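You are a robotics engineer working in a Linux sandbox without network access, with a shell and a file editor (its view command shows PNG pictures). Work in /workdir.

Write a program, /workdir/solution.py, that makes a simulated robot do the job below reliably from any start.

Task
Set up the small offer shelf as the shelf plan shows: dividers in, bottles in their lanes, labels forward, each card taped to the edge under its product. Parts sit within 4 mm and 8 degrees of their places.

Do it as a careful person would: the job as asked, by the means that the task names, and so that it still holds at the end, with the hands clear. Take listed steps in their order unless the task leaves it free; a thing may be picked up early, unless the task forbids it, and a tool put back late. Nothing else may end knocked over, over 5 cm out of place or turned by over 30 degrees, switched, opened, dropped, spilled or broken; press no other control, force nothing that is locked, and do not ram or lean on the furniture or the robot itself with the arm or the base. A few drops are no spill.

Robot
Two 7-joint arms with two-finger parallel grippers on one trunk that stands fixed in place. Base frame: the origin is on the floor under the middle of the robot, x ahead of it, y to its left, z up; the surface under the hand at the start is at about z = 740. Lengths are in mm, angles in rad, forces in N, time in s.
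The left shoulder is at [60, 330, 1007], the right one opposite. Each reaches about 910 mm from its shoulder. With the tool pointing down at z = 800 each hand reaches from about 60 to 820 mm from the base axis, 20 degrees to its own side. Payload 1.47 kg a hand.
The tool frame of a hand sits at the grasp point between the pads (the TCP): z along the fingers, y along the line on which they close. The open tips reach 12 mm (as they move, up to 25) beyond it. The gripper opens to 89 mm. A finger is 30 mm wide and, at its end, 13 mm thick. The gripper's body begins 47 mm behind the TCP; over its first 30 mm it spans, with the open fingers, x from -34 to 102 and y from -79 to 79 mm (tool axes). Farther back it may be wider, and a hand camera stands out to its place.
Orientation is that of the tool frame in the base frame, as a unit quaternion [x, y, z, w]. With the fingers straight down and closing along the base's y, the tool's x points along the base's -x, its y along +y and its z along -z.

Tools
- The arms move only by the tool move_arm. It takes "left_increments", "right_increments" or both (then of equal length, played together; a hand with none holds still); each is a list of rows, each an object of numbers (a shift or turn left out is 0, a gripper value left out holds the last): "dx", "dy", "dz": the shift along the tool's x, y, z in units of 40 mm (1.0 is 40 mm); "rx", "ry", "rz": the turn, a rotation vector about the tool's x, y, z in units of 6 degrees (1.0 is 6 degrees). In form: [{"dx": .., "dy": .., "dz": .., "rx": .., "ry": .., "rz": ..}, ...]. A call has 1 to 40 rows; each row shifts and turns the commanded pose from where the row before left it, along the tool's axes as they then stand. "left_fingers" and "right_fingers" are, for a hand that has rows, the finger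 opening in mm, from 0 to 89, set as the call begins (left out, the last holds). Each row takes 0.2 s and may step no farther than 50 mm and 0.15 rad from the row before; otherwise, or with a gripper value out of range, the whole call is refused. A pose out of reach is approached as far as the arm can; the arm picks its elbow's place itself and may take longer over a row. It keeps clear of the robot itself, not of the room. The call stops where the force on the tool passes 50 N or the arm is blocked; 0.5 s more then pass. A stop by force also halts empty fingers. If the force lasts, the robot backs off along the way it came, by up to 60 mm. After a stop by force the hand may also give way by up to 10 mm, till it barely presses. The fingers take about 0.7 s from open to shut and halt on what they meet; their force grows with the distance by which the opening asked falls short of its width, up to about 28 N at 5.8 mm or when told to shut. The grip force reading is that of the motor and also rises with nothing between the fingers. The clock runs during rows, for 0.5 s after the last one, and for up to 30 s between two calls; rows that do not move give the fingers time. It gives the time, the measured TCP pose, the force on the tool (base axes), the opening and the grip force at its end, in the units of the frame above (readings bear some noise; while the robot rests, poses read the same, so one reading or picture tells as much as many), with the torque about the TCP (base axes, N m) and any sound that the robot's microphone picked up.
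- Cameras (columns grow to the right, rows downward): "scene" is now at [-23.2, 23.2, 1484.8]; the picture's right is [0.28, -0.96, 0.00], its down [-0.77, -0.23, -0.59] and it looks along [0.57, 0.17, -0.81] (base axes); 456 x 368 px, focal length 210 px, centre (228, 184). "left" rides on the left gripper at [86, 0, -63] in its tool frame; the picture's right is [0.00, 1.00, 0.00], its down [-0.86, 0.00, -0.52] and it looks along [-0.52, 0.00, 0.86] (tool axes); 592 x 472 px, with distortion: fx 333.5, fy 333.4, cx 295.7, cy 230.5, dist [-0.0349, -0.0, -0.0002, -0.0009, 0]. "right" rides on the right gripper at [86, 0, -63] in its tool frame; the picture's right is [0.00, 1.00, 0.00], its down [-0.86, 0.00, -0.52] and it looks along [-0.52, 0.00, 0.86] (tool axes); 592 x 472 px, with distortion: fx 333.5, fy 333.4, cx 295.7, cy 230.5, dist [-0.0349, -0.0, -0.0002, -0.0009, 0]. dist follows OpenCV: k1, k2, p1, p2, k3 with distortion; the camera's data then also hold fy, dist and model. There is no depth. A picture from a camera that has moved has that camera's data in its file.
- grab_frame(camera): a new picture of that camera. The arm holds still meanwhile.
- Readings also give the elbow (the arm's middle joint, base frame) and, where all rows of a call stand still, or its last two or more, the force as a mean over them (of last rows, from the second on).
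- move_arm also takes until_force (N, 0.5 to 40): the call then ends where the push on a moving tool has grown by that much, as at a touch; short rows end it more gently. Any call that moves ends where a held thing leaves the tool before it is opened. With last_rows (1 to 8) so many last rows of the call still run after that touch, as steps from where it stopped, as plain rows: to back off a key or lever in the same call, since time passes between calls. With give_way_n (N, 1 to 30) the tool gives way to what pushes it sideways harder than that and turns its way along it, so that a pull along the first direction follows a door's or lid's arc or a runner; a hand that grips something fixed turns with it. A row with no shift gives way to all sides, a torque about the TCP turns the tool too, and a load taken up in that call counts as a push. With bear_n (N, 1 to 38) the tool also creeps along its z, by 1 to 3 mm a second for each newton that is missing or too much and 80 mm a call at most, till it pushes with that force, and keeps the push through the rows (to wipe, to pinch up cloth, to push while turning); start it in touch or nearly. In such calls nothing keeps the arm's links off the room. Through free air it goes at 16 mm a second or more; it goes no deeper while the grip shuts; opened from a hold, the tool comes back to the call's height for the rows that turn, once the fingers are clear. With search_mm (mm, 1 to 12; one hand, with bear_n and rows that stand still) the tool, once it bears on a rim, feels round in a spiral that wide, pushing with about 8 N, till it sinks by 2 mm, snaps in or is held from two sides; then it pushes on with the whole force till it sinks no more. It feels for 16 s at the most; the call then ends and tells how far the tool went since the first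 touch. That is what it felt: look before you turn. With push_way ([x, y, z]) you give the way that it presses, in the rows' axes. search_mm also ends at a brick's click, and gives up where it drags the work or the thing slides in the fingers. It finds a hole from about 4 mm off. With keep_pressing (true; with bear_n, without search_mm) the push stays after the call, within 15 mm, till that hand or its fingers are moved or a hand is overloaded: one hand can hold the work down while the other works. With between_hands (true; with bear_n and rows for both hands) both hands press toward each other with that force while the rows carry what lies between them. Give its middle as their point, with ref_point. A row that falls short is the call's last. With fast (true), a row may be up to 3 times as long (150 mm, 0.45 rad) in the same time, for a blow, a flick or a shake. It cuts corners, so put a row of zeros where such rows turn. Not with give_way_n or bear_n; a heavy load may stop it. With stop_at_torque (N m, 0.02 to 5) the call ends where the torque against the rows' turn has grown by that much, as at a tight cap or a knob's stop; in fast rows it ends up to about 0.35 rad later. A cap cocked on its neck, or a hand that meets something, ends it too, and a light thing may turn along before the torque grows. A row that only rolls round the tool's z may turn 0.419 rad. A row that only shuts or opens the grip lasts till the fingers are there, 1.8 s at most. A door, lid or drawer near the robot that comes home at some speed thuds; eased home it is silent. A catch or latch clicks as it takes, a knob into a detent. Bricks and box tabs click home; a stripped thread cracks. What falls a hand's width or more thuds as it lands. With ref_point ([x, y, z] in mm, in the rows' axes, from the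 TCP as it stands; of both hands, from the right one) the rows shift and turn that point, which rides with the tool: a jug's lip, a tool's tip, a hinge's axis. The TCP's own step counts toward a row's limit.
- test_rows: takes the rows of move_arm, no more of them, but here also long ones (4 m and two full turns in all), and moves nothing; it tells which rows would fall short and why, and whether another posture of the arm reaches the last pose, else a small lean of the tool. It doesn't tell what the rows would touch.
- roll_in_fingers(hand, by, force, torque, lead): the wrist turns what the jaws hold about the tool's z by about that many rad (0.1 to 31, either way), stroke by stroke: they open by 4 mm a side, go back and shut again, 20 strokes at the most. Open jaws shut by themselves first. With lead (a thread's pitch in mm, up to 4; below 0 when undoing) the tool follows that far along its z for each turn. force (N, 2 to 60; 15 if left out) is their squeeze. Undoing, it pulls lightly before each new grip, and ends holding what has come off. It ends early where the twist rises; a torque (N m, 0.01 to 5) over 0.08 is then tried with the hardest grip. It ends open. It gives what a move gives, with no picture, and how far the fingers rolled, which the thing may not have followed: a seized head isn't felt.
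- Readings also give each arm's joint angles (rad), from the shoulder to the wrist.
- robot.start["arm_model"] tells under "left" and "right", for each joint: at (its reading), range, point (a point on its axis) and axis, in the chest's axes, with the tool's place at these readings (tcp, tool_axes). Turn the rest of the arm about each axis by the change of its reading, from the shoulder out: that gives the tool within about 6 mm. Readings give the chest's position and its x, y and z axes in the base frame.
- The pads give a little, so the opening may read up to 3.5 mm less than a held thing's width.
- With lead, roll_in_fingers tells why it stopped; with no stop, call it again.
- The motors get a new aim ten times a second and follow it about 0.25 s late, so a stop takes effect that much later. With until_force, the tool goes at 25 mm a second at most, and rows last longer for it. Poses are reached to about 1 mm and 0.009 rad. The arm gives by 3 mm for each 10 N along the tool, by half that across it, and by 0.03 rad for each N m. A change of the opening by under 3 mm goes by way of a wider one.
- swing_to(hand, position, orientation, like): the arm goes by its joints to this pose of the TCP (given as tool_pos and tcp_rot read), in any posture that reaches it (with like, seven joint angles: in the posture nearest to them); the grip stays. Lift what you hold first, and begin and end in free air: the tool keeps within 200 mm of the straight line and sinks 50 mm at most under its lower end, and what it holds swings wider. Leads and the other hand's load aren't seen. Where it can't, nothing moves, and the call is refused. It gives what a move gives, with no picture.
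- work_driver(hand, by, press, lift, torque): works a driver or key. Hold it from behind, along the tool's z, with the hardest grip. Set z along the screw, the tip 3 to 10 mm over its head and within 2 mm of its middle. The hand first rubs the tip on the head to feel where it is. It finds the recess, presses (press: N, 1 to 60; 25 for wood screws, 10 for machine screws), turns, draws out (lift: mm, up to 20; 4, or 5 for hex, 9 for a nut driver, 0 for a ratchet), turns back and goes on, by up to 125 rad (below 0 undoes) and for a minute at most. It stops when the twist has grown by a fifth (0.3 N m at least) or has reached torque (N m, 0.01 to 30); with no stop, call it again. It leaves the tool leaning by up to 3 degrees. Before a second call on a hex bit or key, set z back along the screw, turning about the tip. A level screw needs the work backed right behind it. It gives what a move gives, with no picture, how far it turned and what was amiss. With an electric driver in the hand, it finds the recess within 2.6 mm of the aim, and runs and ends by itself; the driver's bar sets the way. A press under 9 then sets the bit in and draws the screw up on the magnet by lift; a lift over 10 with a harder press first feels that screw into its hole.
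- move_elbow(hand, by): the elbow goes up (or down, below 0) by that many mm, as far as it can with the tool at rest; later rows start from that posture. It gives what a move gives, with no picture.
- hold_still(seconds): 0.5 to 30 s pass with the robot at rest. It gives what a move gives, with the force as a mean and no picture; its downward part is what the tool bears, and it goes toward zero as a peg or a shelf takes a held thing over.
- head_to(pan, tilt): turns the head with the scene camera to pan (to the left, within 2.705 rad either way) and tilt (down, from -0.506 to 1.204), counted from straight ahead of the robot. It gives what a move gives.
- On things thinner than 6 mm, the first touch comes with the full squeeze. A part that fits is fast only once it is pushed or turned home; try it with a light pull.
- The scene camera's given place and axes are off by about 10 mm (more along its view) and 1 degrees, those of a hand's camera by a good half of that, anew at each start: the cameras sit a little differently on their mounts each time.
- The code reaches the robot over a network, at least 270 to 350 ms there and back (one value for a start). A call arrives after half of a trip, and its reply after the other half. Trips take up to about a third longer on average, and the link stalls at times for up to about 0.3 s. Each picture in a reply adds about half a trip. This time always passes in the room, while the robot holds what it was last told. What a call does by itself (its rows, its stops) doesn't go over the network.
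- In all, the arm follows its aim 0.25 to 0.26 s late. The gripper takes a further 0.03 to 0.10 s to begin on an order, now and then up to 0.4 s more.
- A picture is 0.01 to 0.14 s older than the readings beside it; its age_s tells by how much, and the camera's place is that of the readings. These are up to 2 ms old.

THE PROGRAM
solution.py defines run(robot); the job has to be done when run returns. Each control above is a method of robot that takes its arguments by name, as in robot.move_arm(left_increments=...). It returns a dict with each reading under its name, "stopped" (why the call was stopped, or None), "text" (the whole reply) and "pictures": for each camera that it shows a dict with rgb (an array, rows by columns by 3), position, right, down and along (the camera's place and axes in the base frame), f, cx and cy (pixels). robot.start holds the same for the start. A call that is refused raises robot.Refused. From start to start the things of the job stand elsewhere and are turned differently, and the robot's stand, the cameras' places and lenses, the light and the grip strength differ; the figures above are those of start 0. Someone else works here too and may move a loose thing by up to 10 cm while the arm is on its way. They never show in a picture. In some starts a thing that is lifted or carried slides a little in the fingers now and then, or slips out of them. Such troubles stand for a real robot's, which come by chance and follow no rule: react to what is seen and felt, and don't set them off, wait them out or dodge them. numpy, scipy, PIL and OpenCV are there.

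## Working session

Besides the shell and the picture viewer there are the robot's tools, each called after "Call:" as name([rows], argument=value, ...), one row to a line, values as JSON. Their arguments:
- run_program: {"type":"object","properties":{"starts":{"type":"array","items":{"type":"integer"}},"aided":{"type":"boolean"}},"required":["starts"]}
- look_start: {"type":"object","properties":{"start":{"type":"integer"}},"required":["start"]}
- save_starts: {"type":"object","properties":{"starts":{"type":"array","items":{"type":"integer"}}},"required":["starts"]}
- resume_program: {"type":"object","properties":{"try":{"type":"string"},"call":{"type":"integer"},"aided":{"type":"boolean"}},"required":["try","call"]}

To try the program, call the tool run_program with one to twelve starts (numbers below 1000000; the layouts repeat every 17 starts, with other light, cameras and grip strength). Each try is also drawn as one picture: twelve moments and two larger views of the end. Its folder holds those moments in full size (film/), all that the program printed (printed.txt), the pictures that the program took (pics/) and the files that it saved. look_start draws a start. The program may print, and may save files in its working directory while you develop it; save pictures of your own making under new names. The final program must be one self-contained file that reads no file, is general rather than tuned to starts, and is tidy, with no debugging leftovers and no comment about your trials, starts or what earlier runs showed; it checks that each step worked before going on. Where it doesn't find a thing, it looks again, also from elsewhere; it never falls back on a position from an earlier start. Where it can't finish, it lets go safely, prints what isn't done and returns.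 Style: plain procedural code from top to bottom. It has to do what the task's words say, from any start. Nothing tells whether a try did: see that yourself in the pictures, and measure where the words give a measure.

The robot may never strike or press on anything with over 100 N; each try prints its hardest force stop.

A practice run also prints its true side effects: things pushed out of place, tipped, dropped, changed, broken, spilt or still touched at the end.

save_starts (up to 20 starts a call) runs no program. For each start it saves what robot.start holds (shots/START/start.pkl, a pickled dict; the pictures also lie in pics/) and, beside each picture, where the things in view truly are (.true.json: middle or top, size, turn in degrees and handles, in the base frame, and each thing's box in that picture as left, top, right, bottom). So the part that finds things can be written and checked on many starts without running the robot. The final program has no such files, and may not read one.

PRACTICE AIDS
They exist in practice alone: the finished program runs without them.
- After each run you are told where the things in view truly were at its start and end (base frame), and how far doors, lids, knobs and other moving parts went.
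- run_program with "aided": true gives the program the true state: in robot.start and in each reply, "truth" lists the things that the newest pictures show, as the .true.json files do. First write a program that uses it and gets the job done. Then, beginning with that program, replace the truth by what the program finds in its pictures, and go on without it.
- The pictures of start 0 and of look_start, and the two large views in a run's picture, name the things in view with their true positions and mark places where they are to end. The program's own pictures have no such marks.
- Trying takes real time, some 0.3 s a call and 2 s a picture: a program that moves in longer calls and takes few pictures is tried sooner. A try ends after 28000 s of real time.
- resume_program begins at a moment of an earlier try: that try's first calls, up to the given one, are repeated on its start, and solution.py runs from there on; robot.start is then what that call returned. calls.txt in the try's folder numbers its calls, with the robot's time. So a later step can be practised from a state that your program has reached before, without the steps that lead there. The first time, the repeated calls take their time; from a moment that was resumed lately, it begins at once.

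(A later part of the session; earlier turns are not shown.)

```bash
cd /workdir && cat src/e_shelf.py src/f_colour.py src/g_fit.py
```

```text
# ---------------------------------------------------------------- fitting outlines to pictures

BRIGHTER, DARKER, ANY, DARK_LINE = range(4)


def stroke(start, end, outward, look, spacing=6.0):
    """An edge as rows of: a point, the way along it, the way out across it, and how it looks from inside out."""
    start, end = np.array(start, float), np.array(end, float)
    points = np.linspace(start, end, max(2, round(np.linalg.norm(end - start) / spacing)))
    return np.hstack([points, np.tile([*unit(end - start), *outward, look], (len(points), 1))])


def find_edges(view, pose, outline, reach, colour=None):
    """Where the picture shows the outline, with the colour inside it: (the points seen, their pixels, the normals there)."""
    points = apply(pose, outline[:, :3])
    pixels = project(view, points)
    along = project(view, points + outline[:, 3:6] @ pose[:3, :3].T) - pixels
    along /= np.maximum(np.linalg.norm(along, axis=1, keepdims=True), 1e-9)
    normals = along[:, ::-1] * (-1, 1)
    normals *= np.sign(((project(view, points + outline[:, 6:9] @ pose[:3, :3].T) - pixels) * normals).sum(1))[:, None]
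    steps = np.arange(-reach - 3, reach + 3.01, 0.25)
    across = pixels[:, None] + steps[:, None] * normals[:, None]
    profile = np.mean([sample(view.rgb, across + k * along[:, None], cv2.INTER_CUBIC) for k in (-2, -1, 0, 1, 2)], 0)
    profile /= np.maximum(profile.mean((1, 2), keepdims=True), 0) + 20
    slope = gaussian_filter1d(profile, 3, axis=1, order=1) * 4
    answers = [slope.mean(2), -slope.mean(2), np.sqrt((slope ** 2).mean(2)),
               gaussian_filter1d(profile.mean(2), 4, axis=1, order=2) * 40]
    answer = np.choose(outline[:, 9:].astype(int), answers)[:, 12:-12]
    steps, rows = steps[12:-12], np.arange(len(outline))
    peaks = (answer[:, 1:-1] > answer[:, :-2]) & (answer[:, 1:-1] >= answer[:, 2:])
    merit = np.minimum(answer[:, 1:-1], 0.25) * peaks * np.exp(-0.5 * (steps[1:-1] / reach) ** 2)
    if colour is not None:
        shown = sample(feature(view, colour), across)
        inside = np.max([shown[:, 13 - k:-13 - k] for k in (4, 8, 12)], 0)
        merit *= np.clip(0.35 + inside - 0.8 * shown[:, 23:-3], 0.1, 1)
    best = merit.argmax(1) + 1
    before, peak, after = (answer[rows, best + k] for k in (-1, 0, 1))
    offset = steps[best] + 0.125 * (before - after) / np.minimum(before - 2 * peak + after, -1e-9)
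    seen = (merit.max(1) > 0.012) & (sample(view.clear, across[:, [8, -9]]).min(1) > 0.99)
    return outline[seen, :3], (pixels + normals * offset[:, None])[seen], normals[seen]


def visible(view, pose, outline, room=None):
    points = apply(pose, outline[:, :3])
    shown = sample(view.clear, project(view, points)) > 0.99
    return outline[shown if room is None else shown & in_sight(view.eye, points, room)]


def misses(view, pose, edges):
    points, pixels, normals = edges
    return ((project(view, apply(pose, points)) - pixels) * normals).sum(1)


# ---------------------------------------------------------------- the shelf

def shelf_outline(eye):
    """The shelf's edges that show from the eye, in its own frame."""
    parts = [stroke((28, y, 0), (125, y, 0), (0, side, 0), BRIGHTER, 8)
             for side in (-1, 1) for y in PITCH * np.arange(-2, 3) + side * 3.7]
    parts += [stroke((x, -205, z), (x, 205, z), outward, look, 8) for x, z, outward, look, shown in (
        (0, 0, (-1, 0, 0), BRIGHTER, eye[0] > 5), (DECK_DEPTH, 0, (1, 0, 0), BRIGHTER, eye[0] < 140),
        (21.2, 0, (1, 0, 0), DARK_LINE, True), (146.9, 40.9, (0, 0, -1), BRIGHTER, eye[0] < 100)) if shown]
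    return np.vstack(parts)


def spot_shelf(view, near, span):
    """The shelf's rough pose within the span round a pose: a blue deck with five dark slots. None if there is none."""
    logs = np.log(view.rgb + 8)
    blue = logs[..., 2] - logs[..., 0]
    grey = logs.mean(2)
    xs, ys = np.arange(-60, 200, 3.0), np.arange(-279, 280, 3.0)
    x, y = np.meshgrid(xs, ys, indexing="ij")
    deck = (x > 0) & (x < DECK_DEPTH) & (np.abs(y) < DECK_HALF)
    around = (x < -30) | (x > DECK_DEPTH) | (np.abs(y) > DECK_HALF + 12)
    slots = deck & (x > 21) & (x < 135) & (np.abs(wrap(y / PITCH * 2 * np.pi)) < 0.2)
    best = (0.25, None)
    for yaw in np.radians(np.arange(-span[1], span[1] + 1, 2)):
        frame = near @ turn(0, 0, yaw)
        wide = [np.arange(axis[0] - span[0], axis[-1] + span[0] + 1, 3.0) for axis in (xs, ys)]
        pixels = project(view, apply(frame, grid(*wide, (0,)))).reshape(len(wide[0]), len(wide[1]), 2)
        seen = sample(view.clear, pixels) > 0.99
        flat_blue, flat_grey = sample(blue, pixels), sample(grey, pixels)
        blueness = np.clip((flat_blue - np.percentile(flat_blue[seen], 25) - 0.1) * 5, 0, 1)
        lines = np.clip((cv2.blur(flat_grey, (9, 1)) - flat_grey) * 3, 0, 1)
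        score = sum(cv2.matchTemplate((image * seen).astype(np.float32), pattern.astype(np.float32), cv2.TM_CCORR)
                    for image, pattern in ((blueness, deck / deck.sum() - around / around.sum()), (lines, slots / slots.sum())))
        row, column = np.unravel_index(score.argmax(), score.shape)
        if score.max() > best[0]:
            best = (score.max(), frame @ shift(3 * row - span[0], 3 * column - span[0], 0))
    return best[1]


def fit_shelf(views, start):
    """Fits the shelf's pose and the errors of both camera mounts: (share of its edges seen, pose, errors)."""
    def placed(values):
        errors = dict(zip(HANDS, (values[4:10], values[10:])))
        return start @ upright(*values[:3], values[3] / 300), [mounted(view, errors[view.camera]) for view in views]

    def residuals(values):
        shelf, moved = placed(values)
        return np.concatenate([misses(view, shelf, edges) for view, edges in zip(moved, found)] + [values / slack])

    values, slack = np.zeros(16), np.array([15, 15, 3] + [15] * 13)
    for reach in (14, 10, 7, 5, 3, 2, 2):
        shelf, moved = placed(values)
        shown = [visible(view, shelf, shelf_outline(apply(inverse(shelf), view.eye))) for view in moved]
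        found = [find_edges(view, shelf, outline, reach) for view, outline in zip(moved, shown)]
        values = least_squares(residuals, values, loss="cauchy", f_scale=max(0.4, reach / 4), max_nfev=12).x
    return np.sum(np.abs(residuals(values)) < 0.8) / (sum(map(len, shown)) + 50), placed(values)[0], values[4:]


def calibrate(views):
    """Sets the shelf's pose and the errors of the camera mounts from the views. False if they do not agree on them."""
    fits = [fit_shelf(views, world.shelf @ shift(x, 0, 0)) for x in (0, -12, -24, 12)]
    world.dbg = [round(f[0], 2) for f in fits]
    share, shelf, errors = max(fits, key=lambda each: each[0])
    if share < 0.58:
        return False
    world.shelf = shelf
    world.mount.update(left=errors[:6], right=errors[6:])
    return True


# ---------------------------------------------------------------- colours, and searching by them

TABLE_COLOUR = np.array([180, 175, 155], np.float32)

# Hue in degrees, saturation and brightness as ranges, in a picture balanced to the table's colour.
COLOURS = {
    "floor wash": ((20, 35), (0.60, 1), (50, 400)), "floor wash cap": ((5, 28), (0.17, 0.58), (35, 150)),
    "surface cleaner": ((102, 152), (0.12, 0.42), (80, 400)), "surface cleaner cap": ((140, 176), (0.2, 0.65), (30, 135)),
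    "bath cleaner": ((-48, -12), (0.27, 1), (30, 400)), "bath cleaner cap": ((24, 41), (0.19, 0.42), (185, 400)),
    "toilet gel": ((174, 200), (0.45, 1), (30, 400)), "toilet gel cap": ((35, 47), (0.55, 1), (140, 400)),
    "header": ((85, 140), (0.2, 0.7), (20, 110)), "yellow": ((50, 66), (0.5, 1), (70, 400)),
    "wood": ((26, 42), (0.33, 0.62), (45, 190)),
}


def balance(view):
    """Scales the view's colours so that the table has its usual one."""
    points = on_shelf(0, 0, 0) + grid(range(-160, 440, 12), range(-640, 380, 12), (-DECK_HEIGHT,))
    pixels = project(view, points)
    colours = sample(view.rgb, pixels[(sample(view.clear, pixels) > 0.99) & in_sight(view.eye, points, screens(view))])
    known = world.cast.get(view.camera)
    if known is not None:
        colours = colours[np.abs(np.log((colours + 1) / (colours[:, 1:2] + 1) / known)).max(1) < 0.07]
    if len(colours) > 60:
        table = np.percentile(colours, 65, axis=0)
        world.cast.setdefault(view.camera, table / table[1])
    else:
        table = world.cast.get(view.camera, TABLE_COLOUR / 175) * np.percentile(view.rgb[..., 1], 70)
    view.rgb = (view.rgb * TABLE_COLOUR / table).astype(np.float32)
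    return view


def within(values, bounds, soft):
    return np.clip(np.minimum(values - bounds[0], bounds[1] + soft * (bounds[1] == 1) - values) / soft + 0.5, 0, 1)


def feature(view, name):
    """A picture, 0 to 1, of how well each pixel answers to the name."""
    if name not in view.features:
        rgb = cv2.GaussianBlur(view.rgb, (0, 0), 0.7) + 1
        hue, saturation, value = cv2.split(cv2.cvtColor(rgb, cv2.COLOR_RGB2HSV))
        if name in ("white line", "white patch"):
            blue, reach = rgb[..., 2], 17 if name == "white line" else 111
            around = cv2.morphologyEx(cv2.medianBlur(blue, 5), cv2.MORPH_OPEN, np.ones((reach, reach), np.uint8))
            image = np.clip((0.92 - around / blue) / 0.12, 0, 1) * np.clip((blue - 130) / 50, 0, 1)
            image *= np.clip((0.15 - saturation) / 0.06, 0, 1)
        elif name == "ink":
            image = np.clip((175 - rgb[..., 2]) / 80, 0, 1)
        else:
            hues, saturations, values = COLOURS[name]
            image = (within((hue + 90) % 360 - 90, hues, (hues[1] - hues[0]) / 3) * within(saturation, saturations, 0.08)
                     * within(value, values, 25))
        view.features[name] = image.astype(np.float32)
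    return view.features[name]


def unexplained(view, room, known):
    """The view with the depth to which each pixel sees freely: none where it shows one of the known boxes."""
    pixels = grid(*(np.arange(1.5, size, 4) for size in view.clear.shape))[:, ::-1]
    rays = cv2.undistortPoints((pixels - view.centre)[:, None] / view.focal, np.eye(3), view.distortion)[:, 0]
    rays = np.pad(rays, ((0, 0), (0, 1)), constant_values=1) @ view.pose[:3, :3].T
    depth = depths(view.eye, rays, room)
    if known:
        depth[depths(view.eye, rays, as_room(known)) < depth + 1] = 0
    depth = depth.reshape(len(view.clear) // 4, -1).repeat(4, 0).repeat(4, 1)
    return SimpleNamespace(**{**vars(view), "depth": (depth + 8) * (view.clear > 0.99)})


def likeness(views, pattern, poses):
    """How well each pose fits the pattern: rows of a feature, its weight, its points and the side it shows on, or 0."""
    score = np.zeros(len(poses))
    for name, weight, points, side in pattern:
        spots = np.asarray(points, float) @ poses[:, :3, :3].transpose(0, 2, 1) + poses[:, None, :3, 3]
        total, count = np.zeros((2, *spots.shape[:2]), np.float32)
        for view in views:
            pixels, away = project(view, spots), (spots - view.eye) @ view.pose[:3, 2]
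            seen = (sample(view.depth, pixels, cv2.INTER_NEAREST) > away) & (away > 20)
            if side:
                way = view.eye - poses[:, :3, 3]
                seen &= (side * (way * poses[:, :3, 0]).sum(1) > 0.2 * np.linalg.norm(way, axis=1))[:, None]
            total += seen * sample(feature(view, name), pixels)
            count += seen
        score += weight * (total / np.maximum(count, 1 if side else min(len(views), 2))).mean(1)
    return score


def strayed(pose, steps):
    """The pose shifted and turned in its own frame by each row of steps."""
    moves = np.tile(np.eye(4), (len(steps), 1, 1))
    moves[:, :3, 3], moves[:, :3, :3] = steps[:, :3], Rotation.from_rotvec(steps[:, 3:]).as_matrix()
    return pose @ moves


def best_poses(views, pattern, poses, spread, count):
    """The likeliest few of the poses that differ from each other, each improved by trying others round it."""
    rng, found = np.random.default_rng(0), []
    scores = np.concatenate([likeness(views, pattern, part) for part in np.array_split(poses, len(poses) // 4000 + 1)])
    middle = np.mean([np.mean(points, 0) for _, _, points, _ in pattern], 0)
    for _ in range(count):
        pose = poses[scores.argmax()]
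        apart = np.linalg.norm((poses - pose)[:, :3] @ np.append(middle, 1), axis=1)
        scores[(apart < 22) & (np.abs(poses[:, :3, 0] @ pose[:3, 0]) > 0.7)] = -9
        for scale in (1, 0.7, 0.5, 0.3):
            steps = np.vstack([np.zeros(6), rng.normal(size=(120, 6)) * spread * scale])
            trials = strayed(pose @ shift(*middle), steps) @ shift(*-middle)
            likely = likeness(views, pattern, trials)
            pose = trials[likely.argmax()]
        found.append((likely.max(), pose))
    return sorted(found, key=lambda each: -each[0])


def placed_at(spots, attitudes):
    poses = np.tile(attitudes, (len(spots), 1, 1, 1))
    poses[:, :, :3, 3] += spots[:, None]
    return poses.reshape(-1, 4, 4)


# ---------------------------------------------------------------- the plan

PLAN_LEAN, PLAN_PITCH = 0.436, 88.0


def read_plan(views):
    """Finds the plan behind the shelf and reads its products from left to right. False if it cannot be read."""
    def drawn(ys, heights):
        return apply(turn(0, PLAN_LEAN, 0), grid((0,), np.ravel(ys), heights))

    lanes = PLAN_PITCH * (1.5 - np.arange(4))
    pattern = [("ink", 0.5, drawn(np.add.outer(lanes, (-26, -10, 14)), (156, 168)), 0),
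               ("ink", -0.5, drawn(np.add.outer(PLAN_PITCH * np.arange(-2, 3), (-16, 4)), (156, 168)), 0),
               ("ink", 0.5, np.vstack([drawn((-187, 187), (8, 30)), drawn(lanes, (84,))]), 0),
               ("ink", -0.5, drawn((-201, -172, -60, 60, 172, 201), (8, 30)), 0)]
    views = [unexplained(view, as_room(shelf_boxes()), []) for view in views]
    poses = world.shelf @ placed_at(grid(range(200, 380, 8), range(-200, 201, 8), (0,)),
                                    [turn(0, 0, yaw) for yaw in np.radians(range(-24, 25, 4))])
    score, pose = best_poses(views, pattern, poses, np.array([5, 5, 0, 0, 0, 0.04]), 6)[0]
    shown = np.array([[likeness(views, [(product, 1, drawn(y + np.arange(-24, 15, 4), range(154, 173, 4)), 0)], pose[None])[0]
                       for product in PRODUCTS] for y in lanes])
    *_, rival, order = sorted(itertools.permutations(range(4)), key=lambda each: shown[range(4), each].sum())
    if score < 0.3 or shown[range(4), order].sum() < shown[range(4), rival].sum() + 0.35:
        return False
    world.plan, world.lanes = pose @ turn(0, PLAN_LEAN, 0), [PRODUCTS[i] for i in order]
    return True


# ---------------------------------------------------------------- what the things look like

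# Heights on a bottle's shoulder and cap, with the half depth and the half width there.
FOOT = ((0, 15.2, 24.0), (4, 18.3, 27.0))
SHOULDERS = {
    "floor wash": ((98, 18.3, 27.2), (105, 17.6, 26.5), (112, 16.4, 24.5), (124.5, 13.7, 14.9)),
    "surface cleaner": ((105, 18.3, 27.2), (112, 18, 26.6), (117, 17.1, 24.6), (121, 15.5, 21.4), (124.5, 13.3, 14.8)),
    "bath cleaner": ((105, 18.3, 27.2), (112, 18.1, 26.9), (117, 17.5, 25.7), (121, 16.8, 22.7), (124.5, 14.2, 15.4)),
    "toilet gel": ((85, 18.3, 27.2), (97, 17.7, 26), (105, 16.7, 24.4), (112, 15.2, 21), (124.5, 13.7, 13.8)),
}
CAP = ((131.1, 13.5, 13.5), (152, 13.5, 13.5), (153, 12.6, 12.6))
SQUARENESS = 3.6
# The half width, the foot and the top of the front label (side -1) and of the back label.
LABELS = {-1: (21, 15.8, 86), 1: (19.1, 18.5, 82.9)}


@functools.cache
def rings(levels):
    """Points round a bottle at each level; its section goes from round at the neck to nearly square."""
    angles, points = np.linspace(0, 2 * np.pi, 40, endpoint=False), []
    for z, depth, width in levels:
        power = 2 / np.interp(width, (13.5, 27), (2, SQUARENESS))
        x, y = (np.sign(part) * np.abs(part) ** power for part in (np.cos(angles), np.sin(angles)))
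        points.append(np.column_stack([depth * x, width * y, np.full(len(x), z)]))
    return np.vstack(points)


def on_label(side, ys, zs):
    y, z = grid(ys, zs).T
    return np.column_stack([side * 19.1 * (1 - np.abs(y / 27) ** SQUARENESS) ** (1 / SQUARENESS), y, z])


def divider_face(x):
    arc = np.exp(1j * np.linspace(0, np.pi / 2, 6)) * 13 + (42.5 - 13j)
    return np.array([(x, side * spot.real, spot.imag) for side in (-1, 1) for spot in (*arc, 55.5 - 55j)])


def silhouette(view, pose, points):
    """The outline of the convex hull of the points, and its corners in the picture."""
    pixels = project(view, apply(pose, points)).astype(np.float32)
    loop = cv2.convexHull(pixels, returnPoints=False)[:, 0]
    loop = np.append(loop, loop[0])
    length = np.append(0, np.cumsum(np.linalg.norm(np.diff(pixels[loop], axis=0), axis=1)))
    at = np.arange(0, length[-1] - 0.2, max(4, length[-1] / 120))
    spots, ahead = (np.column_stack([np.interp(at + k, length, axis) for axis in points[loop].T]) for k in (0, 0.2))
    ways = [way / np.linalg.norm(way, axis=1, keepdims=True) for way in (ahead - spots, spots - points.mean(0))]
    return np.column_stack([spots, *ways, np.full(len(at), ANY)]), pixels[loop]


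def outlines(thing, view, pose, finely=True):
    """The thing's edges that show in the view, each with the colour inside it; a divider's faint ones only finely."""
    eye = apply(inverse(pose), view.eye)
    side = 1 if eye[0] > 0 else -1
    if thing.kind == "divider":
        near, far = divider_face(2.5 * side), divider_face(-2.5 * side)
        parts = [(silhouette(view, pose, np.vstack([near, far]))[0], "white patch")]
        return parts + [(silhouette(view, pose, near)[0], None)] if finely and abs(eye[0]) > 20 else parts
    if thing.kind == "card":
        if eye[0] > -0.2 * np.linalg.norm(eye):
            return [(silhouette(view, pose, grid((-0.4, 0.4), (-45, 45), (-64, 0)))[0], None)]
        bands = (("header", 0, -15.4), (thing.product, -15.4, -32), ("yellow", -32, -64))
        parts = [(stroke((-0.4, y, top - 2), (-0.4, y, foot + 2), (0, y, 0), ANY, 2.5), colour)
                 for colour, top, foot in bands for y in (-45, 45)]
        return parts + [(stroke((-0.4, -42, z), (-0.4, 42, z), (0, 0, up), ANY, 4), colour) for colour, z, up in (
            ("header", 0, 1), ("header", -15.4, -1), ("yellow", -32, 1), ("yellow", -64, -1))]
    cap, corners = silhouette(view, pose, rings(CAP))
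    body = silhouette(view, pose, rings(FOOT + SHOULDERS[thing.product]))[0]
    uncovered = [cv2.pointPolygonTest(corners, tuple(pixel), True) < -2 for pixel in project(view, apply(pose, body[:, :3]))]
    parts = [(cap, thing.product + " cap"), (body[uncovered], thing.product)]
    half, low, high = LABELS[side]
    for ys, zs, along, inward in (((-half, half), np.arange(low + 3, high, 6), (0, 0, 1), (0, -1, 0)),
                                  (np.linspace(3 - half, half - 3, 8), (low, high), (0, 1, 0), (0, 0, -1))):
        spots = on_label(side, ys, zs)
        normals = spots * (1, 0.35, 0)
        facing = ((eye - spots) * normals).sum(1) / np.linalg.norm(eye - spots, axis=1) / np.linalg.norm(normals, axis=1)
        rows = np.column_stack([spots, np.tile(along, (len(spots), 1)), np.sign(spots - (0, 0, 50)) * inward, np.full(len(spots), ANY)])
        parts.append((rows[facing > 0.2], thing.product))
    return parts


# ---------------------------------------------------------------- fitting a thing to pictures

# How far a pose may stray from a guess: along x, y and z in mm, and about them in rad.
STANDING = {"bottle": np.array([30, 30, 0.4, 0.003, 0.003, 1.0]), "divider": np.array([30, 30, 0.4, 0.003, 0.012, 1.0]),
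            "card": np.array([30, 30, 0.4, 0.003, 0.04, 1.0])}
LOOSE = np.array([30, 30, 30, 0.5, 0.5, 0.5])


def stand_under(thing, pose):
    """The part of its rack or holder that a plate must stand in, to be upright just above the table."""
    if thing.kind == "bottle" or tilt_of(pose) > 0.12 or not TABLE_Z + 60 < pose[2, 3] < TABLE_Z + 74:
        return []
    depth, width, height = (25, 50, 22) if thing.kind == "divider" else (15, 56, 16)
    return [box(upright(*pose[:2, 3], TABLE_Z, yaw_of(pose)), (-depth, -width, 0), (depth, width, height))]


def edges_of(thing, view, pose, reach, room):
    """The edges of the thing that are found in the view, and how many could have been."""
    found, expected = [], 0
    for outline, colour in outlines(thing, view, pose, finely=reach <= 3):
        outline = visible(view, pose, outline, room) if len(outline) else outline
        if len(outline):
            found.append(find_edges(view, pose, outline, reach, colour))
            expected += len(outline)
    return [np.vstack(part) for part in zip(*found)] or [np.zeros((0, width)) for width in (3, 2, 2)], expected


def refine(thing, views, guess, slack, frame=None, reaches=(10, 6, 4, 3, 2, 2)):
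    """Moves the guess, in the frame or its own, until the thing's edges lie on those in the views.

    Gives the pose, the share of all edges that agree with it, and for each view how many do and how many could.
    """
    frame = guess if frame is None else frame
    to_frame = inverse(frame) @ guess
    rooms = [as_room(scenery(thing) + view.hand + stand_under(thing, guess)) for view in views]

    def placed(values):
        return frame @ shift(*values[:3] * slack[:3]) @ turn(*values[3:] * slack[3:]) @ to_frame

    def residuals(values):
        pose = placed(values)
        return [misses(view, pose, edges) for view, (edges, _) in zip(views, found)]

    values = np.zeros(6)
    for reach in reaches:
        found = [edges_of(thing, view, placed(values), reach, room) for view, room in zip(views, rooms)]
        miss, step = np.concatenate(residuals(values)), np.zeros(6)
        slopes = np.column_stack([(np.concatenate(residuals(values + probe)) - miss) * 1e3 for probe in np.eye(6) / 1e3])
        for scale in np.array([1, 0.7, 0.5, 0.4]) * max(reach / 2, 1.5):
            weighted = slopes.T / (1 + ((miss + slopes @ step) / scale) ** 2) / max(reach, 4)
            step = np.linalg.solve(weighted @ slopes + np.eye(6), -weighted @ miss - values)
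        values = values + step
    agree = np.array([np.sum(np.abs(miss) < 1) for miss in residuals(values)])
    expected = np.array([count for _, count in found])
    return SimpleNamespace(pose=placed(values), share=agree.sum() / (expected.sum() + 10), agree=agree, expected=expected)


def best_fit(thing, views, guesses, slack, frame=None, lead=0.0):
    """The best of the fits from the guesses; the first of them has the lead."""
    fits = [refine(thing, views, guess, slack, frame) for guess in guesses]
    return max(fits, key=lambda fit: fit.share + lead * (fit is fits[0]))
```

```bash
cd /workdir && cat src/g_hunt.py src/h_plan.py
```

```text
# ---------------------------------------------------------------- finding things

MIDDLE = {"bottle": (0, 0, 76), "divider": (0, 0, -27.5), "card": (0, 0, -32)}
# The heights of a thing's frame above the table, and above the deck, at which it can stand.
LEVELS = {"bottle": ((0,), (0,)), "divider": ((63, 55), (43, 55)), "card": ((70,), (70,))}


def middle_of(thing):
    return apply(thing.pose, MIDDLE[thing.kind])


def over_deck(points):
    x, y, _ = apply(inverse(world.shelf), points).T
    return (x > 0) & (x < DECK_DEPTH) & (np.abs(y) < DECK_HALF)


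def ground_under(points):
    return np.where(over_deck(points), world.shelf[2, 3], TABLE_Z)


def stands(pose):
    return tilt_of(pose) < 0.12


def slack_of(thing, pose):
    return STANDING[thing.kind] if stands(pose) else LOOSE


def pattern_of(thing, standing):
    """The colours on a thing and round it; a search begins from the middle of the first row."""
    if thing.kind == "bottle":
        return [(thing.product, 0.3, grid((0,), (-19, 0, 19), (92, 104)), 0),
                (thing.product, 0.3, grid((0,), (-24, 24), (8, 35, 62)), 0),
                (thing.product + " cap", 0.4, grid((-6, 6), (-6, 6), (138, 149)), 0)]
    if thing.kind == "card":
        ys = np.linspace(-42, 42, 7)
        return [("header", 0.3, grid((0,), ys, (-3, -12.5)), -1), (thing.product, 0.45, grid((0,), ys, (-17.5, -30)), -1),
                ("yellow", 0.25, np.vstack([grid((0,), ys, (-33.7,)), grid((0,), (-43.5, 0, 43.5), (-39, -45))]), -1)]
    if standing:
        return [("white line", 1.0, grid((0,), range(-48, 49, 8), (-1,)), 0),
                ("white line", -0.5, np.vstack([grid((0,), (-70, -62, 62, 70), (-1,)), grid((-9, 9), (-30, 0, 30), (2,))]), 0)]
    return [("white patch", 1.0, grid((0,), (-50, -25, 0, 25, 50), (-6, -27.5, -49)), 0),
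            ("white patch", -0.8, np.vstack([grid((0,), (-64, 64), (-8, -27, -47)), grid((0,), (-40, 0, 40), (9, -64))]), 0)]


def look_alikes(thing, pose, standing):
    """The pose, and those that the thing's colours do not tell from it."""
    if thing.kind == "bottle":
        return [pose @ turn(0, 0, spin) for spin in (0, 0.8, 1.6, -0.8)]
    if standing or thing.kind == "card":
        return [pose @ shift(x, y, 0) for x, y in ((0, 0), (3.5, 0), (-3.5, 0), (0, 6), (0, -6))]
    return [pose, pose @ shift(0, 0, -55) @ turn(np.pi, 0, 0)]


def set_level(thing, pose):
    """The pose set exactly upright at a height where the thing stands, if it is nearly so; else None."""
    point = pose[:3, 3]
    for level in ground_under(point) + np.array(LEVELS[thing.kind][int(over_deck(point))]):
        if stands(pose) and abs(point[2] - level) < 3.5:
            return upright(*point[:2], level, yaw_of(pose))
    return None


def hunt(thing, views, standing):
    """Searches the views for the thing, standing as things do at the start or lying anyhow. Gives a fit or None."""
    pattern, thin = pattern_of(thing, standing), standing and thing.kind != "bottle"
    spots = apply(world.shelf, grid(range(-330, 480, 4 if thin else 8), range(-760, 560, 4 if thin else 8), (0,)))
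    spots[:, 2] = ground_under(spots)
    core, yaws = pattern[0][2].mean(0), [turn(0, 0, yaw) for yaw in np.radians(range(0, 360, 10 if thin else 20))]
    if standing:
        spots[:, 2] += core[2] + np.where(over_deck(spots), *(levels[0] for levels in LEVELS[thing.kind][::-1]))
        attitudes, spread = np.array(yaws), np.array([2.5, 6, 0, 0, 0, 0.06] if thin else [4, 4, 0, 0, 0, 0.5])
    else:
        spots = np.vstack([spots + (0, 0, height) for height in ((20, 45, 70) if thing.kind == "bottle" else (3, 22, 42, 62))])
        spots = np.vstack([spots, apply(world.shelf, grid((-1,), range(-230, 231, 5), (-10, 0, 10)))])
        tilts = [turn(0, tilt, 0) for tilt in (1.57, 1.9, 1.15, 0.7, 0.3, 0)] + [turn(0, 1.57, 0) @ turn(0, 0, 0.5), turn(1.57, 0, 0)]
        attitudes, spread = np.array([yaw @ tilt for yaw in yaws for tilt in tilts]), np.array([5, 5, 5, 0.12, 0.12, 0.12])
    views = [unexplained(view, screens(view, thing), loose_boxes(thing)) for view in views]
    evidence = likeness(views, [(pattern[0][0], 1, [(0, 0, 0)], 0)], placed_at(spots, [np.eye(4)]))
    spots = spots[np.argsort(-evidence * np.random.default_rng(0).uniform(0.6, 1, len(spots)))[:200]]
    fits = []
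    for likely, pose in best_poses(views, pattern, placed_at(spots, attitudes @ shift(*-core)), spread, 4):
        if likely > 0.2 and (not fits or likely > 0.6 * fits[0].likely):
            seeing = [view for view in views if sample(view.clear, project(view, apply(pose, core))) > 0]
            seeing = sorted(seeing, key=lambda view: np.linalg.norm(view.eye - pose[:3, 3]))[:5] or views
            for guess in look_alikes(thing, pose, standing):
                fit = refine(thing, seeing, guess, slack_of(thing, pose) if standing else LOOSE)
                fit.likely, fit.views = likeness(views, pattern, fit.pose[None])[0], seeing
                fits.append(fit)
    fit = max(fits, key=lambda each: each.share + each.likely, default=None)
    world.dbg = fit
    least = {"bottle": (0.45, 0.22), "divider": (0.55, 0.4), "card": (0.6, 0.22)}[thing.kind]
    return fit if fit and fit.share > least[0] and fit.likely > least[1] else None


def locate(thing, views, anyhow):
    """Sets the thing's pose from the views, if they show it."""
    fits = [hunt(thing, views, standing) for standing in (True, False)[:1 + anyhow]]
    fit = max(filter(None, fits), key=lambda each: each.share, default=None)
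    if fit is None:
        return
    level = set_level(thing, fit.pose)
    thing.pose = fit.pose if level is None else refine(thing, fit.views, level, slack_of(thing, level)).pose
    thing.views, thing.faced = [] if thing.kind == "divider" and level is not None else fit.views[:2], False
    world.stands += stand_under(thing, thing.pose)


def confirm(thing, views, slack=None):
    """Corrects the thing's pose by new views of it; raises where the last of them does not show it there."""
    guesses = [thing.pose]
    if slack is None:
        guesses += ([thing.pose @ turn(0, 0, spin) for spin in (0.25, -0.25, 0.7, -0.7)] if thing.kind == "bottle"
                    else [thing.pose @ shift(x, 0, 0) for x in (3.5, -3.5)])
    fit = best_fit(thing, thing.views + views, guesses, slack_of(thing, thing.pose) if slack is None else slack, lead=0.02)
    note("confirm", thing, fit)
    if fit.agree[-1] < 0.45 * fit.expected[-1]:
        raise RuntimeError(f"the {name_of(thing)} is not where it was")
    thing.pose, thing.views = fit.pose, (thing.views + views)[-2:]


def read_label(thing, view):
    """Turns the bottle's frame so that its front is the side with the coloured label, if the view tells which that is."""
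    eye = apply(inverse(thing.pose), view.eye) - (0, 0, 60)
    side = 1 if eye[0] > 0 else -1
    spots = apply(thing.pose, on_label(side, range(-14, 15), range(51, 68)))
    pixels = project(view, spots)
    shown = (sample(view.clear, pixels) > 0.99) & in_sight(view.eye, spots, screens(view, thing))
    if abs(eye[0]) < 0.35 * np.linalg.norm(eye) or shown.mean() < 0.9:
        return
    colours = sample(cv2.GaussianBlur(view.rgb, (0, 0), 1.2), pixels[shown]) + 1
    colours /= colours.mean(1, keepdims=True)
    gaudy = np.ptp(colours, axis=1).mean() + 3 * np.linalg.norm(colours.std(0))
    if not 0.22 < gaudy < 0.38:
        thing.faced = True
        if (gaudy > 0.3) != (side < 0):
            thing.pose = thing.pose @ turn(0, 0, np.pi)


def hands_by_nearness(point):
    """Both hands, first the one that is nearer to the point or already at work."""
    return sorted(HANDS, key=lambda hand: np.linalg.norm(world.arm[hand].shoulder - point) + 80 * is_parked(hand))


def study(thing):
    """Looks closely at a thing's face before it is moved, and reads which way a bottle's label points."""
    seen = []
    for hand in hands_by_nearness(middle_of(thing)) * 2:
        park(OTHER[hand])
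        view = look_at_face(hand, thing, thing.pose, 260.0 if thing.kind == "bottle" else 220.0, seen)
        if view is not None:
            seen.append(view)
            confirm(thing, [view])
            if thing.kind == "bottle":
                read_label(thing, view)
            if thing.faced or thing.kind != "bottle":
                return


def look_round(x, y, eyes):
    """Views of a spot of the table, given in the shelf's frame, from eyes given relative to it."""
    views, target = [], on_shelf(x, y, -50)
    hand = hands_by_nearness(target)[0]
    park(OTHER[hand])
    for eye in eyes:
        views.append(look(hand, on_shelf(x + eye[0], y + eye[1], eye[2]), target))
    return [view for view in views if view is not None]


def review(views, slack=None):
    """Checks each thing that shows well in the views, and forgets the place of one that is not there."""
    for thing in world.things:
        if thing.pose is not None:
            fit = refine(thing, views, thing.pose, slack_of(thing, thing.pose) if slack is None else slack[thing.kind], reaches=(5, 3, 2, 2))
            note("review", thing, fit)
            if fit.expected.sum() > 100 and fit.share < 0.3:
                lose(thing, middle_of(thing))
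            elif fit.expected.sum() > 100 and fit.share > 0.5 and slack is not None:
                thing.pose = fit.pose


def lose(thing, near):
    thing.pose, thing.near, thing.views, thing.faced = None, near, [], False


def lost_things():
    return [thing for thing in world.things if thing.pose is None and thing.searches < 4]


def search():
    """Looks for the things whose places are unknown: first where they were last, then all over the table."""
    near = apply(inverse(world.shelf), lost_things()[0].near)[:2]
    spots = sorted([(-90, 300), (220, 300), (-130, 0), (210, 0), (-90, -330), (200, -330), (50, -620)],
                   key=lambda spot: np.linalg.norm(near - spot))
    world.unseen = [box(np.eye(4), (180, -900, 0), (1200, 900, TABLE_Z + 160))]
    if any(thing.kind == "bottle" for thing in lost_things()):
        world.unseen.append(box(world.shelf, (0, -DECK_HALF, 0), (DECK_DEPTH, DECK_HALF, 160)))
    views = []
    try:
        for x, y in [near] + spots:
            new = look_round(x, y, ((-170, 0, 230), (30, 110, 300), (30, -110, 300)))
            if new:
                review(new)
                views = (views + new)[-9:]
                for thing in lost_things():
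                    locate(thing, views, anyhow=True)
            if not lost_things():
                break
    finally:
        world.unseen = []
        for thing in lost_things():
            thing.searches += 2


def survey():
    """Finds the shelf, the cameras' errors, the plan and the things."""
    world.unseen = [box(np.eye(4), (180, -900, 0), (1200, 900, 910)), box(np.eye(4), (630, -500, 0), (1200, 500, 1100))]
    for pan, offset in ((0.0, 0), (0.3, 30), (-0.3, -30)):
        for hand in HANDS:
            park(hand)
        world.shelf = None
        world.reading = world.robot.head_to(pan=pan, tilt=0.92)
        world.shelf = spot_shelf(photograph("scene"), shift(520, 0, TABLE_Z + DECK_HEIGHT), (270, 24))
        if world.shelf is None:
            continue
        world.unseen[1] = box(world.shelf @ shift(230, 0, 0) @ turn(0, PLAN_LEAN, 0), (-3, -400, -34), (60, 400, 270))
        views = []
        for hand, side in SIDE.items():
            park(OTHER[hand])
            for eye, target, roll in (((50, 80, 340), (70, 60, 0), 0), ((50, 130, 230), (75, 110, 0), -side * 1.7),
                                      ((50, 130, 230), (75, 110, 0), side * 1.7), ((-70, 90, 300), (210, 20, 30), None)):
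                view = look(hand, on_shelf(eye[0] + offset, side * eye[1], eye[2]), on_shelf(target[0], side * target[1], target[2]), roll)
                if view is not None and not views:
                    closer = spot_shelf(view, world.shelf, (75, 4))
                    world.shelf = world.shelf if closer is None else closer
                views += [view] * (view is not None)
        if len(views) > 5 and calibrate(views):
            views = [mounted(view, world.mount[view.camera]) for view in views]
            if read_plan(views):
                break
    else:
        raise RuntimeError("the shelf or its plan is not found")
    world.unseen = world.unseen[:1]
    rack = look_round(50, -350, ((-90, 0, 270), (70, 20, 290)))
    views += rack + look_round(-40, 330, ((-80, 0, 330),)) + look_round(220, 330, ((-50, 0, 340),))
    for thing in world.things:
        if thing.kind == "bottle":
            locate(thing, views, anyhow=False)
    if all(thing.pose is not None for thing in world.things if thing.kind == "bottle"):
        world.unseen = [box(np.eye(4), (180, -900, 0), (1200, 900, TABLE_Z + 75))]
    front = look_round(-120, 150, ((-190, -20, 130),)) + look_round(-120, 0, ((-190, 0, 130),)) + look_round(-120, -150, ((-190, 20, 130),))
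    for kind, among in (("card", front), ("divider", rack + views[4:8])):
        for thing in world.things:
            if thing.kind == kind and among:
                locate(thing, among, anyhow=False)
    world.unseen = []


# ---------------------------------------------------------------- choosing a hand and a grasp

LIFT = {"bottle": 28.0, "divider": 45.0, "card": 28.0}
BOTTLE_DEPTHS = (121.0, 77.0)


def slot_place(index):
    return world.shelf @ upright(SLOT_X, PITCH * (2 - index), 43.0, np.pi / 2)


def bottle_place(lane, x):
    return world.shelf @ shift(x, PITCH * (1.5 - lane), 0)


def card_place(lane):
    return world.shelf @ shift(-0.8, PITCH * (1.5 - lane), 6.8)


def grasp_at(pads, width, cost, play=24.0):
    """A grasp from the pose of the pads' middle, whose z points back along the fingers; play is the room they open to."""
    return SimpleNamespace(pose=pads @ shift(0, 0, 13) @ DOWN, width=width, cost=cost, play=play)


def face_grasps(offsets=(0,), leans=range(-40, 41, 10)):
    """Grasps on a divider's faces over its top edge."""
    return [grasp_at(shift(0, y, 12 * abs(lean) - 23) @ turn(0, 0, spin) @ turn(0, lean, 0), 5, abs(lean) / 2 + abs(y) / 100)
            for y in offsets for spin in (np.pi / 2, -np.pi / 2) for lean in np.radians(leans)]


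def grasps(thing):
    """The ways to grip a thing; one that has fallen has some more."""
    if thing.kind == "card":
        return [grasp_at(shift(0, 0, 6.8) @ turn(0, 0, spin), 0.9, cost, play)
                for cost, play in ((0, 23.0), (0.6, 11.0)) for spin in (np.pi / 2, -np.pi / 2)]
    if thing.kind == "divider":
        return face_grasps()
    options = [grasp_at(shift(0, 0, 143 + 4 * abs(lean)) @ turn(0, 0, spin) @ turn(0, lean, 0), 27, abs(lean) / 2 + 0.15 * abs(np.sin(spin)))
               for spin in np.radians(range(0, 360, 15)) for lean in np.radians((0, -10, -20, -30, -40, -48, 10, 20, 30))]
    if not stands(thing.pose):
        options += [grasp_at(shift(0, 0, 85) @ turn(0, 0, spin) @ turn(0, lean, 0) @ shift(0, 0, 8.5 * np.cos(lean)), width, 0.3, 20.0)
                    for spin, width in ((0, 54), (np.pi, 54), (np.pi / 2, 36.6), (-np.pi / 2, 36.6))
                    for lean in np.radians((-45, -60, -75, -90, 45, 60, 75, 90))]
    return options


def odd_grasps():
    """Grasps on a fallen divider that do not serve to set it into a slot: across its edges, or from an end or its foot."""
    across = [grasp_at(shift(0, y, -27.5) @ turn(0, face * np.pi / 2, 0) @ turn(0, 0, spin) @ shift(0, 0, 7.5), 55, 0, 16.0)
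              for y in (-38, 38) for face in (-1, 1) for spin in (np.pi / 2, -np.pi / 2)]
    return across + [grasp_at(shift(0, end * 40, -30) @ turn(-end * angle, 0, 0) @ turn(0, 0, spin), 5, 0.3)
                     for end in (-1, 1) for angle in np.radians((75, 100, 125, 145)) for spin in (np.pi / 2, -np.pi / 2)]


def entry(thing, place, room):
    """Where a carried thing waits, and is looked at, before it goes straight into its place."""
    if thing.kind != "bottle":
        return place @ shift(-12, 0, 85) if thing.kind == "card" else shift(0, 0, 58) @ place
    above = shift(0, 0, 28) @ place
    before = shift(*world.shelf[:3, 0] * (40 - apply(inverse(world.shelf), place[:3, 3])[0])) @ above
    free = gaps(carried(thing_balls(thing), [before]), room).min() > 5
    return before if free and over_deck(place[:3, 3]) else above


def reach_for(hand, thing, place, grasp):
    """The tool's pose on a thing; a standing divider has play enough for a slight lean toward the shoulder."""
    pose = place @ grasp.pose
    leaned = within_reach(hand, pose, (0, 0, 30), (0, 1, 2, 3, 4), 640) if thing.kind == "divider" and stands(place) else None
    return pose if leaned is None else leaned


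def effort(hand, thing, place, grasp, room, taking):
    """How hard it is to take or leave a thing there with that grasp; infinite where it cannot be done."""
    pose = reach_for(hand, thing, place, grasp) if taking else place @ grasp.pose
    if pose[2, 2] > -0.3 or stretch(hand, pose) > 644:
        return np.inf
    moved = shift(0, 0, LIFT[thing.kind]) @ pose if taking else entry(thing, place, room) @ grasp.pose
    poses = [pose, pose @ shift(0, 0, -35), moved]
    longest = max(stretch(hand, each) for each in poses)
    balls = hand_balls(grasp.width + (grasp.play if taking else 12))
    balls[balls[:, 2] > 0, 2] -= 3 if thing.kind == "bottle" else 8
    gap = gaps(carried(balls, poses), room).min()
    joints = easy_joints(hand, pose) if gap > 3 and longest < 644 else None
    if joints is None or gaps(link_balls(hand, joints), room).min() < 20:
        return np.inf
    return max(longest - 610, 0) / 50 + max(12 - gap, 0) / 15 + max(abs(joints[6]) - 2, 0) + 0.2 * abs(joints[4])


def costs_at(thing, place, options, taking):
    """What each of the options, a hand with a grasp, costs at the place; infinite where it does not work."""
    room = obstacles(thing)
    return np.array([effort(hand, thing, place, grasp, room, taking) + grasp.cost for hand, grasp in options])


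def stopovers(thing, near):
    """Free places where a thing can be set down to be taken anew."""
    yaws = [turn(0, 0, yaw) for yaw in np.radians(range(0, 360, 30))]
    if thing.kind == "card":
        places = [card_place(world.lanes.index(thing.product)) @ shift(0, 0, 4)]
    elif thing.kind == "divider":
        places = [slot_place(index) @ yaw for index in (2, 1, 3, 0, 4) for yaw in yaws[::6]]
    else:
        spots = grid(range(-150, 151, 50), range(-150, 151, 50), (TABLE_Z,)) + (*near[:2], 0)
        spots = [spot for spot in spots if cv2.pointPolygonTest(world.table, tuple(spot[:2]), True) > 10]
        spots = [shift(*spot) for spot in sorted(spots, key=lambda spot: np.linalg.norm(spot - near))]
        places = [spot @ yaw for spot in [bottle_place(lane, 45) for lane in (1, 2, 0, 3)] + spots[:12] for yaw in yaws]
        if not stands(thing.pose):
            height = 18.3 if abs(thing.pose[2, 0]) > 0.7 else 27.0
            lying = upright(0, 0, height, 0) @ turn(0, np.pi / 2, 0) @ turn(0, 0, (height > 20) * np.pi / 2) @ shift(0, 0, -76)
            places += [spot @ yaw @ lying @ over for spot in spots for yaw in yaws for over in yaws[::6]]
    room, balls = obstacles(thing), thing_balls(thing)
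    return [place for place in places if gaps(carried(balls, [shift(0, 0, 25) @ place]), room).min() > 12 * (thing.kind != "card")]


def plan_move(thing, goal):
    """The next legs toward the goal, best first, as (cost, hand, grasp, place): straight there or to a stopover."""
    options = list(itertools.product(HANDS, grasps(thing)))
    taking = costs_at(thing, thing.pose, options, True)
    legs = []
    for end in [goal, goal @ turn(0, 0, np.pi)][:1 + (thing.kind == "divider")]:
        leaving = costs_at(thing, end, options, False)
        legs += [(cost, *option, end) for cost, option in zip(taking + leaving, options) if cost < np.inf]
    first, second = ([i for i in np.argsort(costs)[:40] if costs[i] < np.inf] for costs in (taking, leaving))
    if thing.kind != "card" and first and second and min([leg[0] for leg in legs], default=9) > 2:
        for place in stopovers(thing, middle_of(thing)):
            down = taking[first] + costs_at(thing, place, [options[i] for i in first], False)
            if down.min() < np.inf and stands(place):
                up = (leaving[second] + costs_at(thing, place, [options[i] for i in second], True)).min()
                legs += [(1.5 + down.min() + up, *options[first[down.argmin()]], place)] * int(up < np.inf)
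            elif down.min() < np.inf and not any(stands(leg[3]) for leg in legs):
                leaned = [option for option in options if option[1].width > 30 and option[1].pose[2, 2] < -0.4]
                up = costs_at(thing, place, leaned, True).min()
                legs += [(6 + down.min() + up, *options[first[down.argmin()]], place)] * int(up < np.inf)
            if len(legs) > 40:
                break
    if thing.kind == "divider" and not stands(thing.pose):
        options = list(itertools.product(HANDS, odd_grasps()))
        legs += [(4 + cost, *option, None) for cost, option in zip(costs_at(thing, thing.pose, options, True), options) if cost < np.inf]
    return sorted(legs, key=lambda leg: leg[0])


def can_carry(hand, thing, grasp, place):
    """Whether there is a free way from taking the thing to its place's entry."""
    start, room = shift(0, 0, LIFT[thing.kind]) @ reach_for(hand, thing, thing.pose, grasp), obstacles(thing)
    joints = easy_joints(hand, start)
    balls = np.vstack([hand_balls(grasp.width), thing_balls(thing, inverse(grasp.pose))])
    return joints is not None and route(hand, start, entry(thing, place, room) @ grasp.pose, joints, balls, room, 30.0) is not None


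def meetings(hand):
    """Poses in the air at which the other hand can take a held divider by its top edge, each with that grasp."""
    held, other, room, found = world.grasp[hand], OTHER[hand], obstacles(), []
    holding = carried(hand_balls(held.width + 12), [held.pose])[0]
    for grasp in face_grasps((0, -16, 16, -30, 30), (0, -20, 20, -35, 35)):
        taking = carried(hand_balls(grasp.width + grasp.play), [grasp.pose, grasp.pose @ shift(0, 0, -30)]).reshape(-1, 4)
        apart = (np.linalg.norm(taking[:, None, :3] - holding[:, :3], axis=2) - taking[:, None, 3] - holding[:, 3]).min()
        down = held.pose[:3, 2] + grasp.pose[:3, 2]
        if apart < 5 or np.linalg.norm(down) < 1.1:
            continue
        level = turn(*Rotation.align_vectors([(0, 0, -1)], [unit(down)])[0].as_rotvec()) @ shift(0, 0, 27.5)
        for spot, yaw in itertools.product(grid((340, 420), (-120, 0, 120), (960, 1060)), np.radians(range(0, 360, 20))):
            place = upright(*spot, yaw) @ level
            tools = place @ held.pose, place @ grasp.pose
            if SIDE[hand] * (tools[1] - tools[0])[1, 2] < 0.7 * np.linalg.norm((tools[1] - tools[0])[:3, 2]):
                continue
            joints = [easy_joints(*pair) for pair in zip((hand, other), tools)]
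            if all(each is not None for each in joints) and gaps(carried(hand_balls(40), tools), room).min() > 40:
                found.append((grasp.cost + sum(abs(q[4]) / 3 + max(abs(q[6]) - 2, 0) for q in joints) + spot[2] / 500, place, grasp))
        if len(found) > 30:
            break
    return [option[1:] for option in sorted(found, key=lambda option: option[0])]
```

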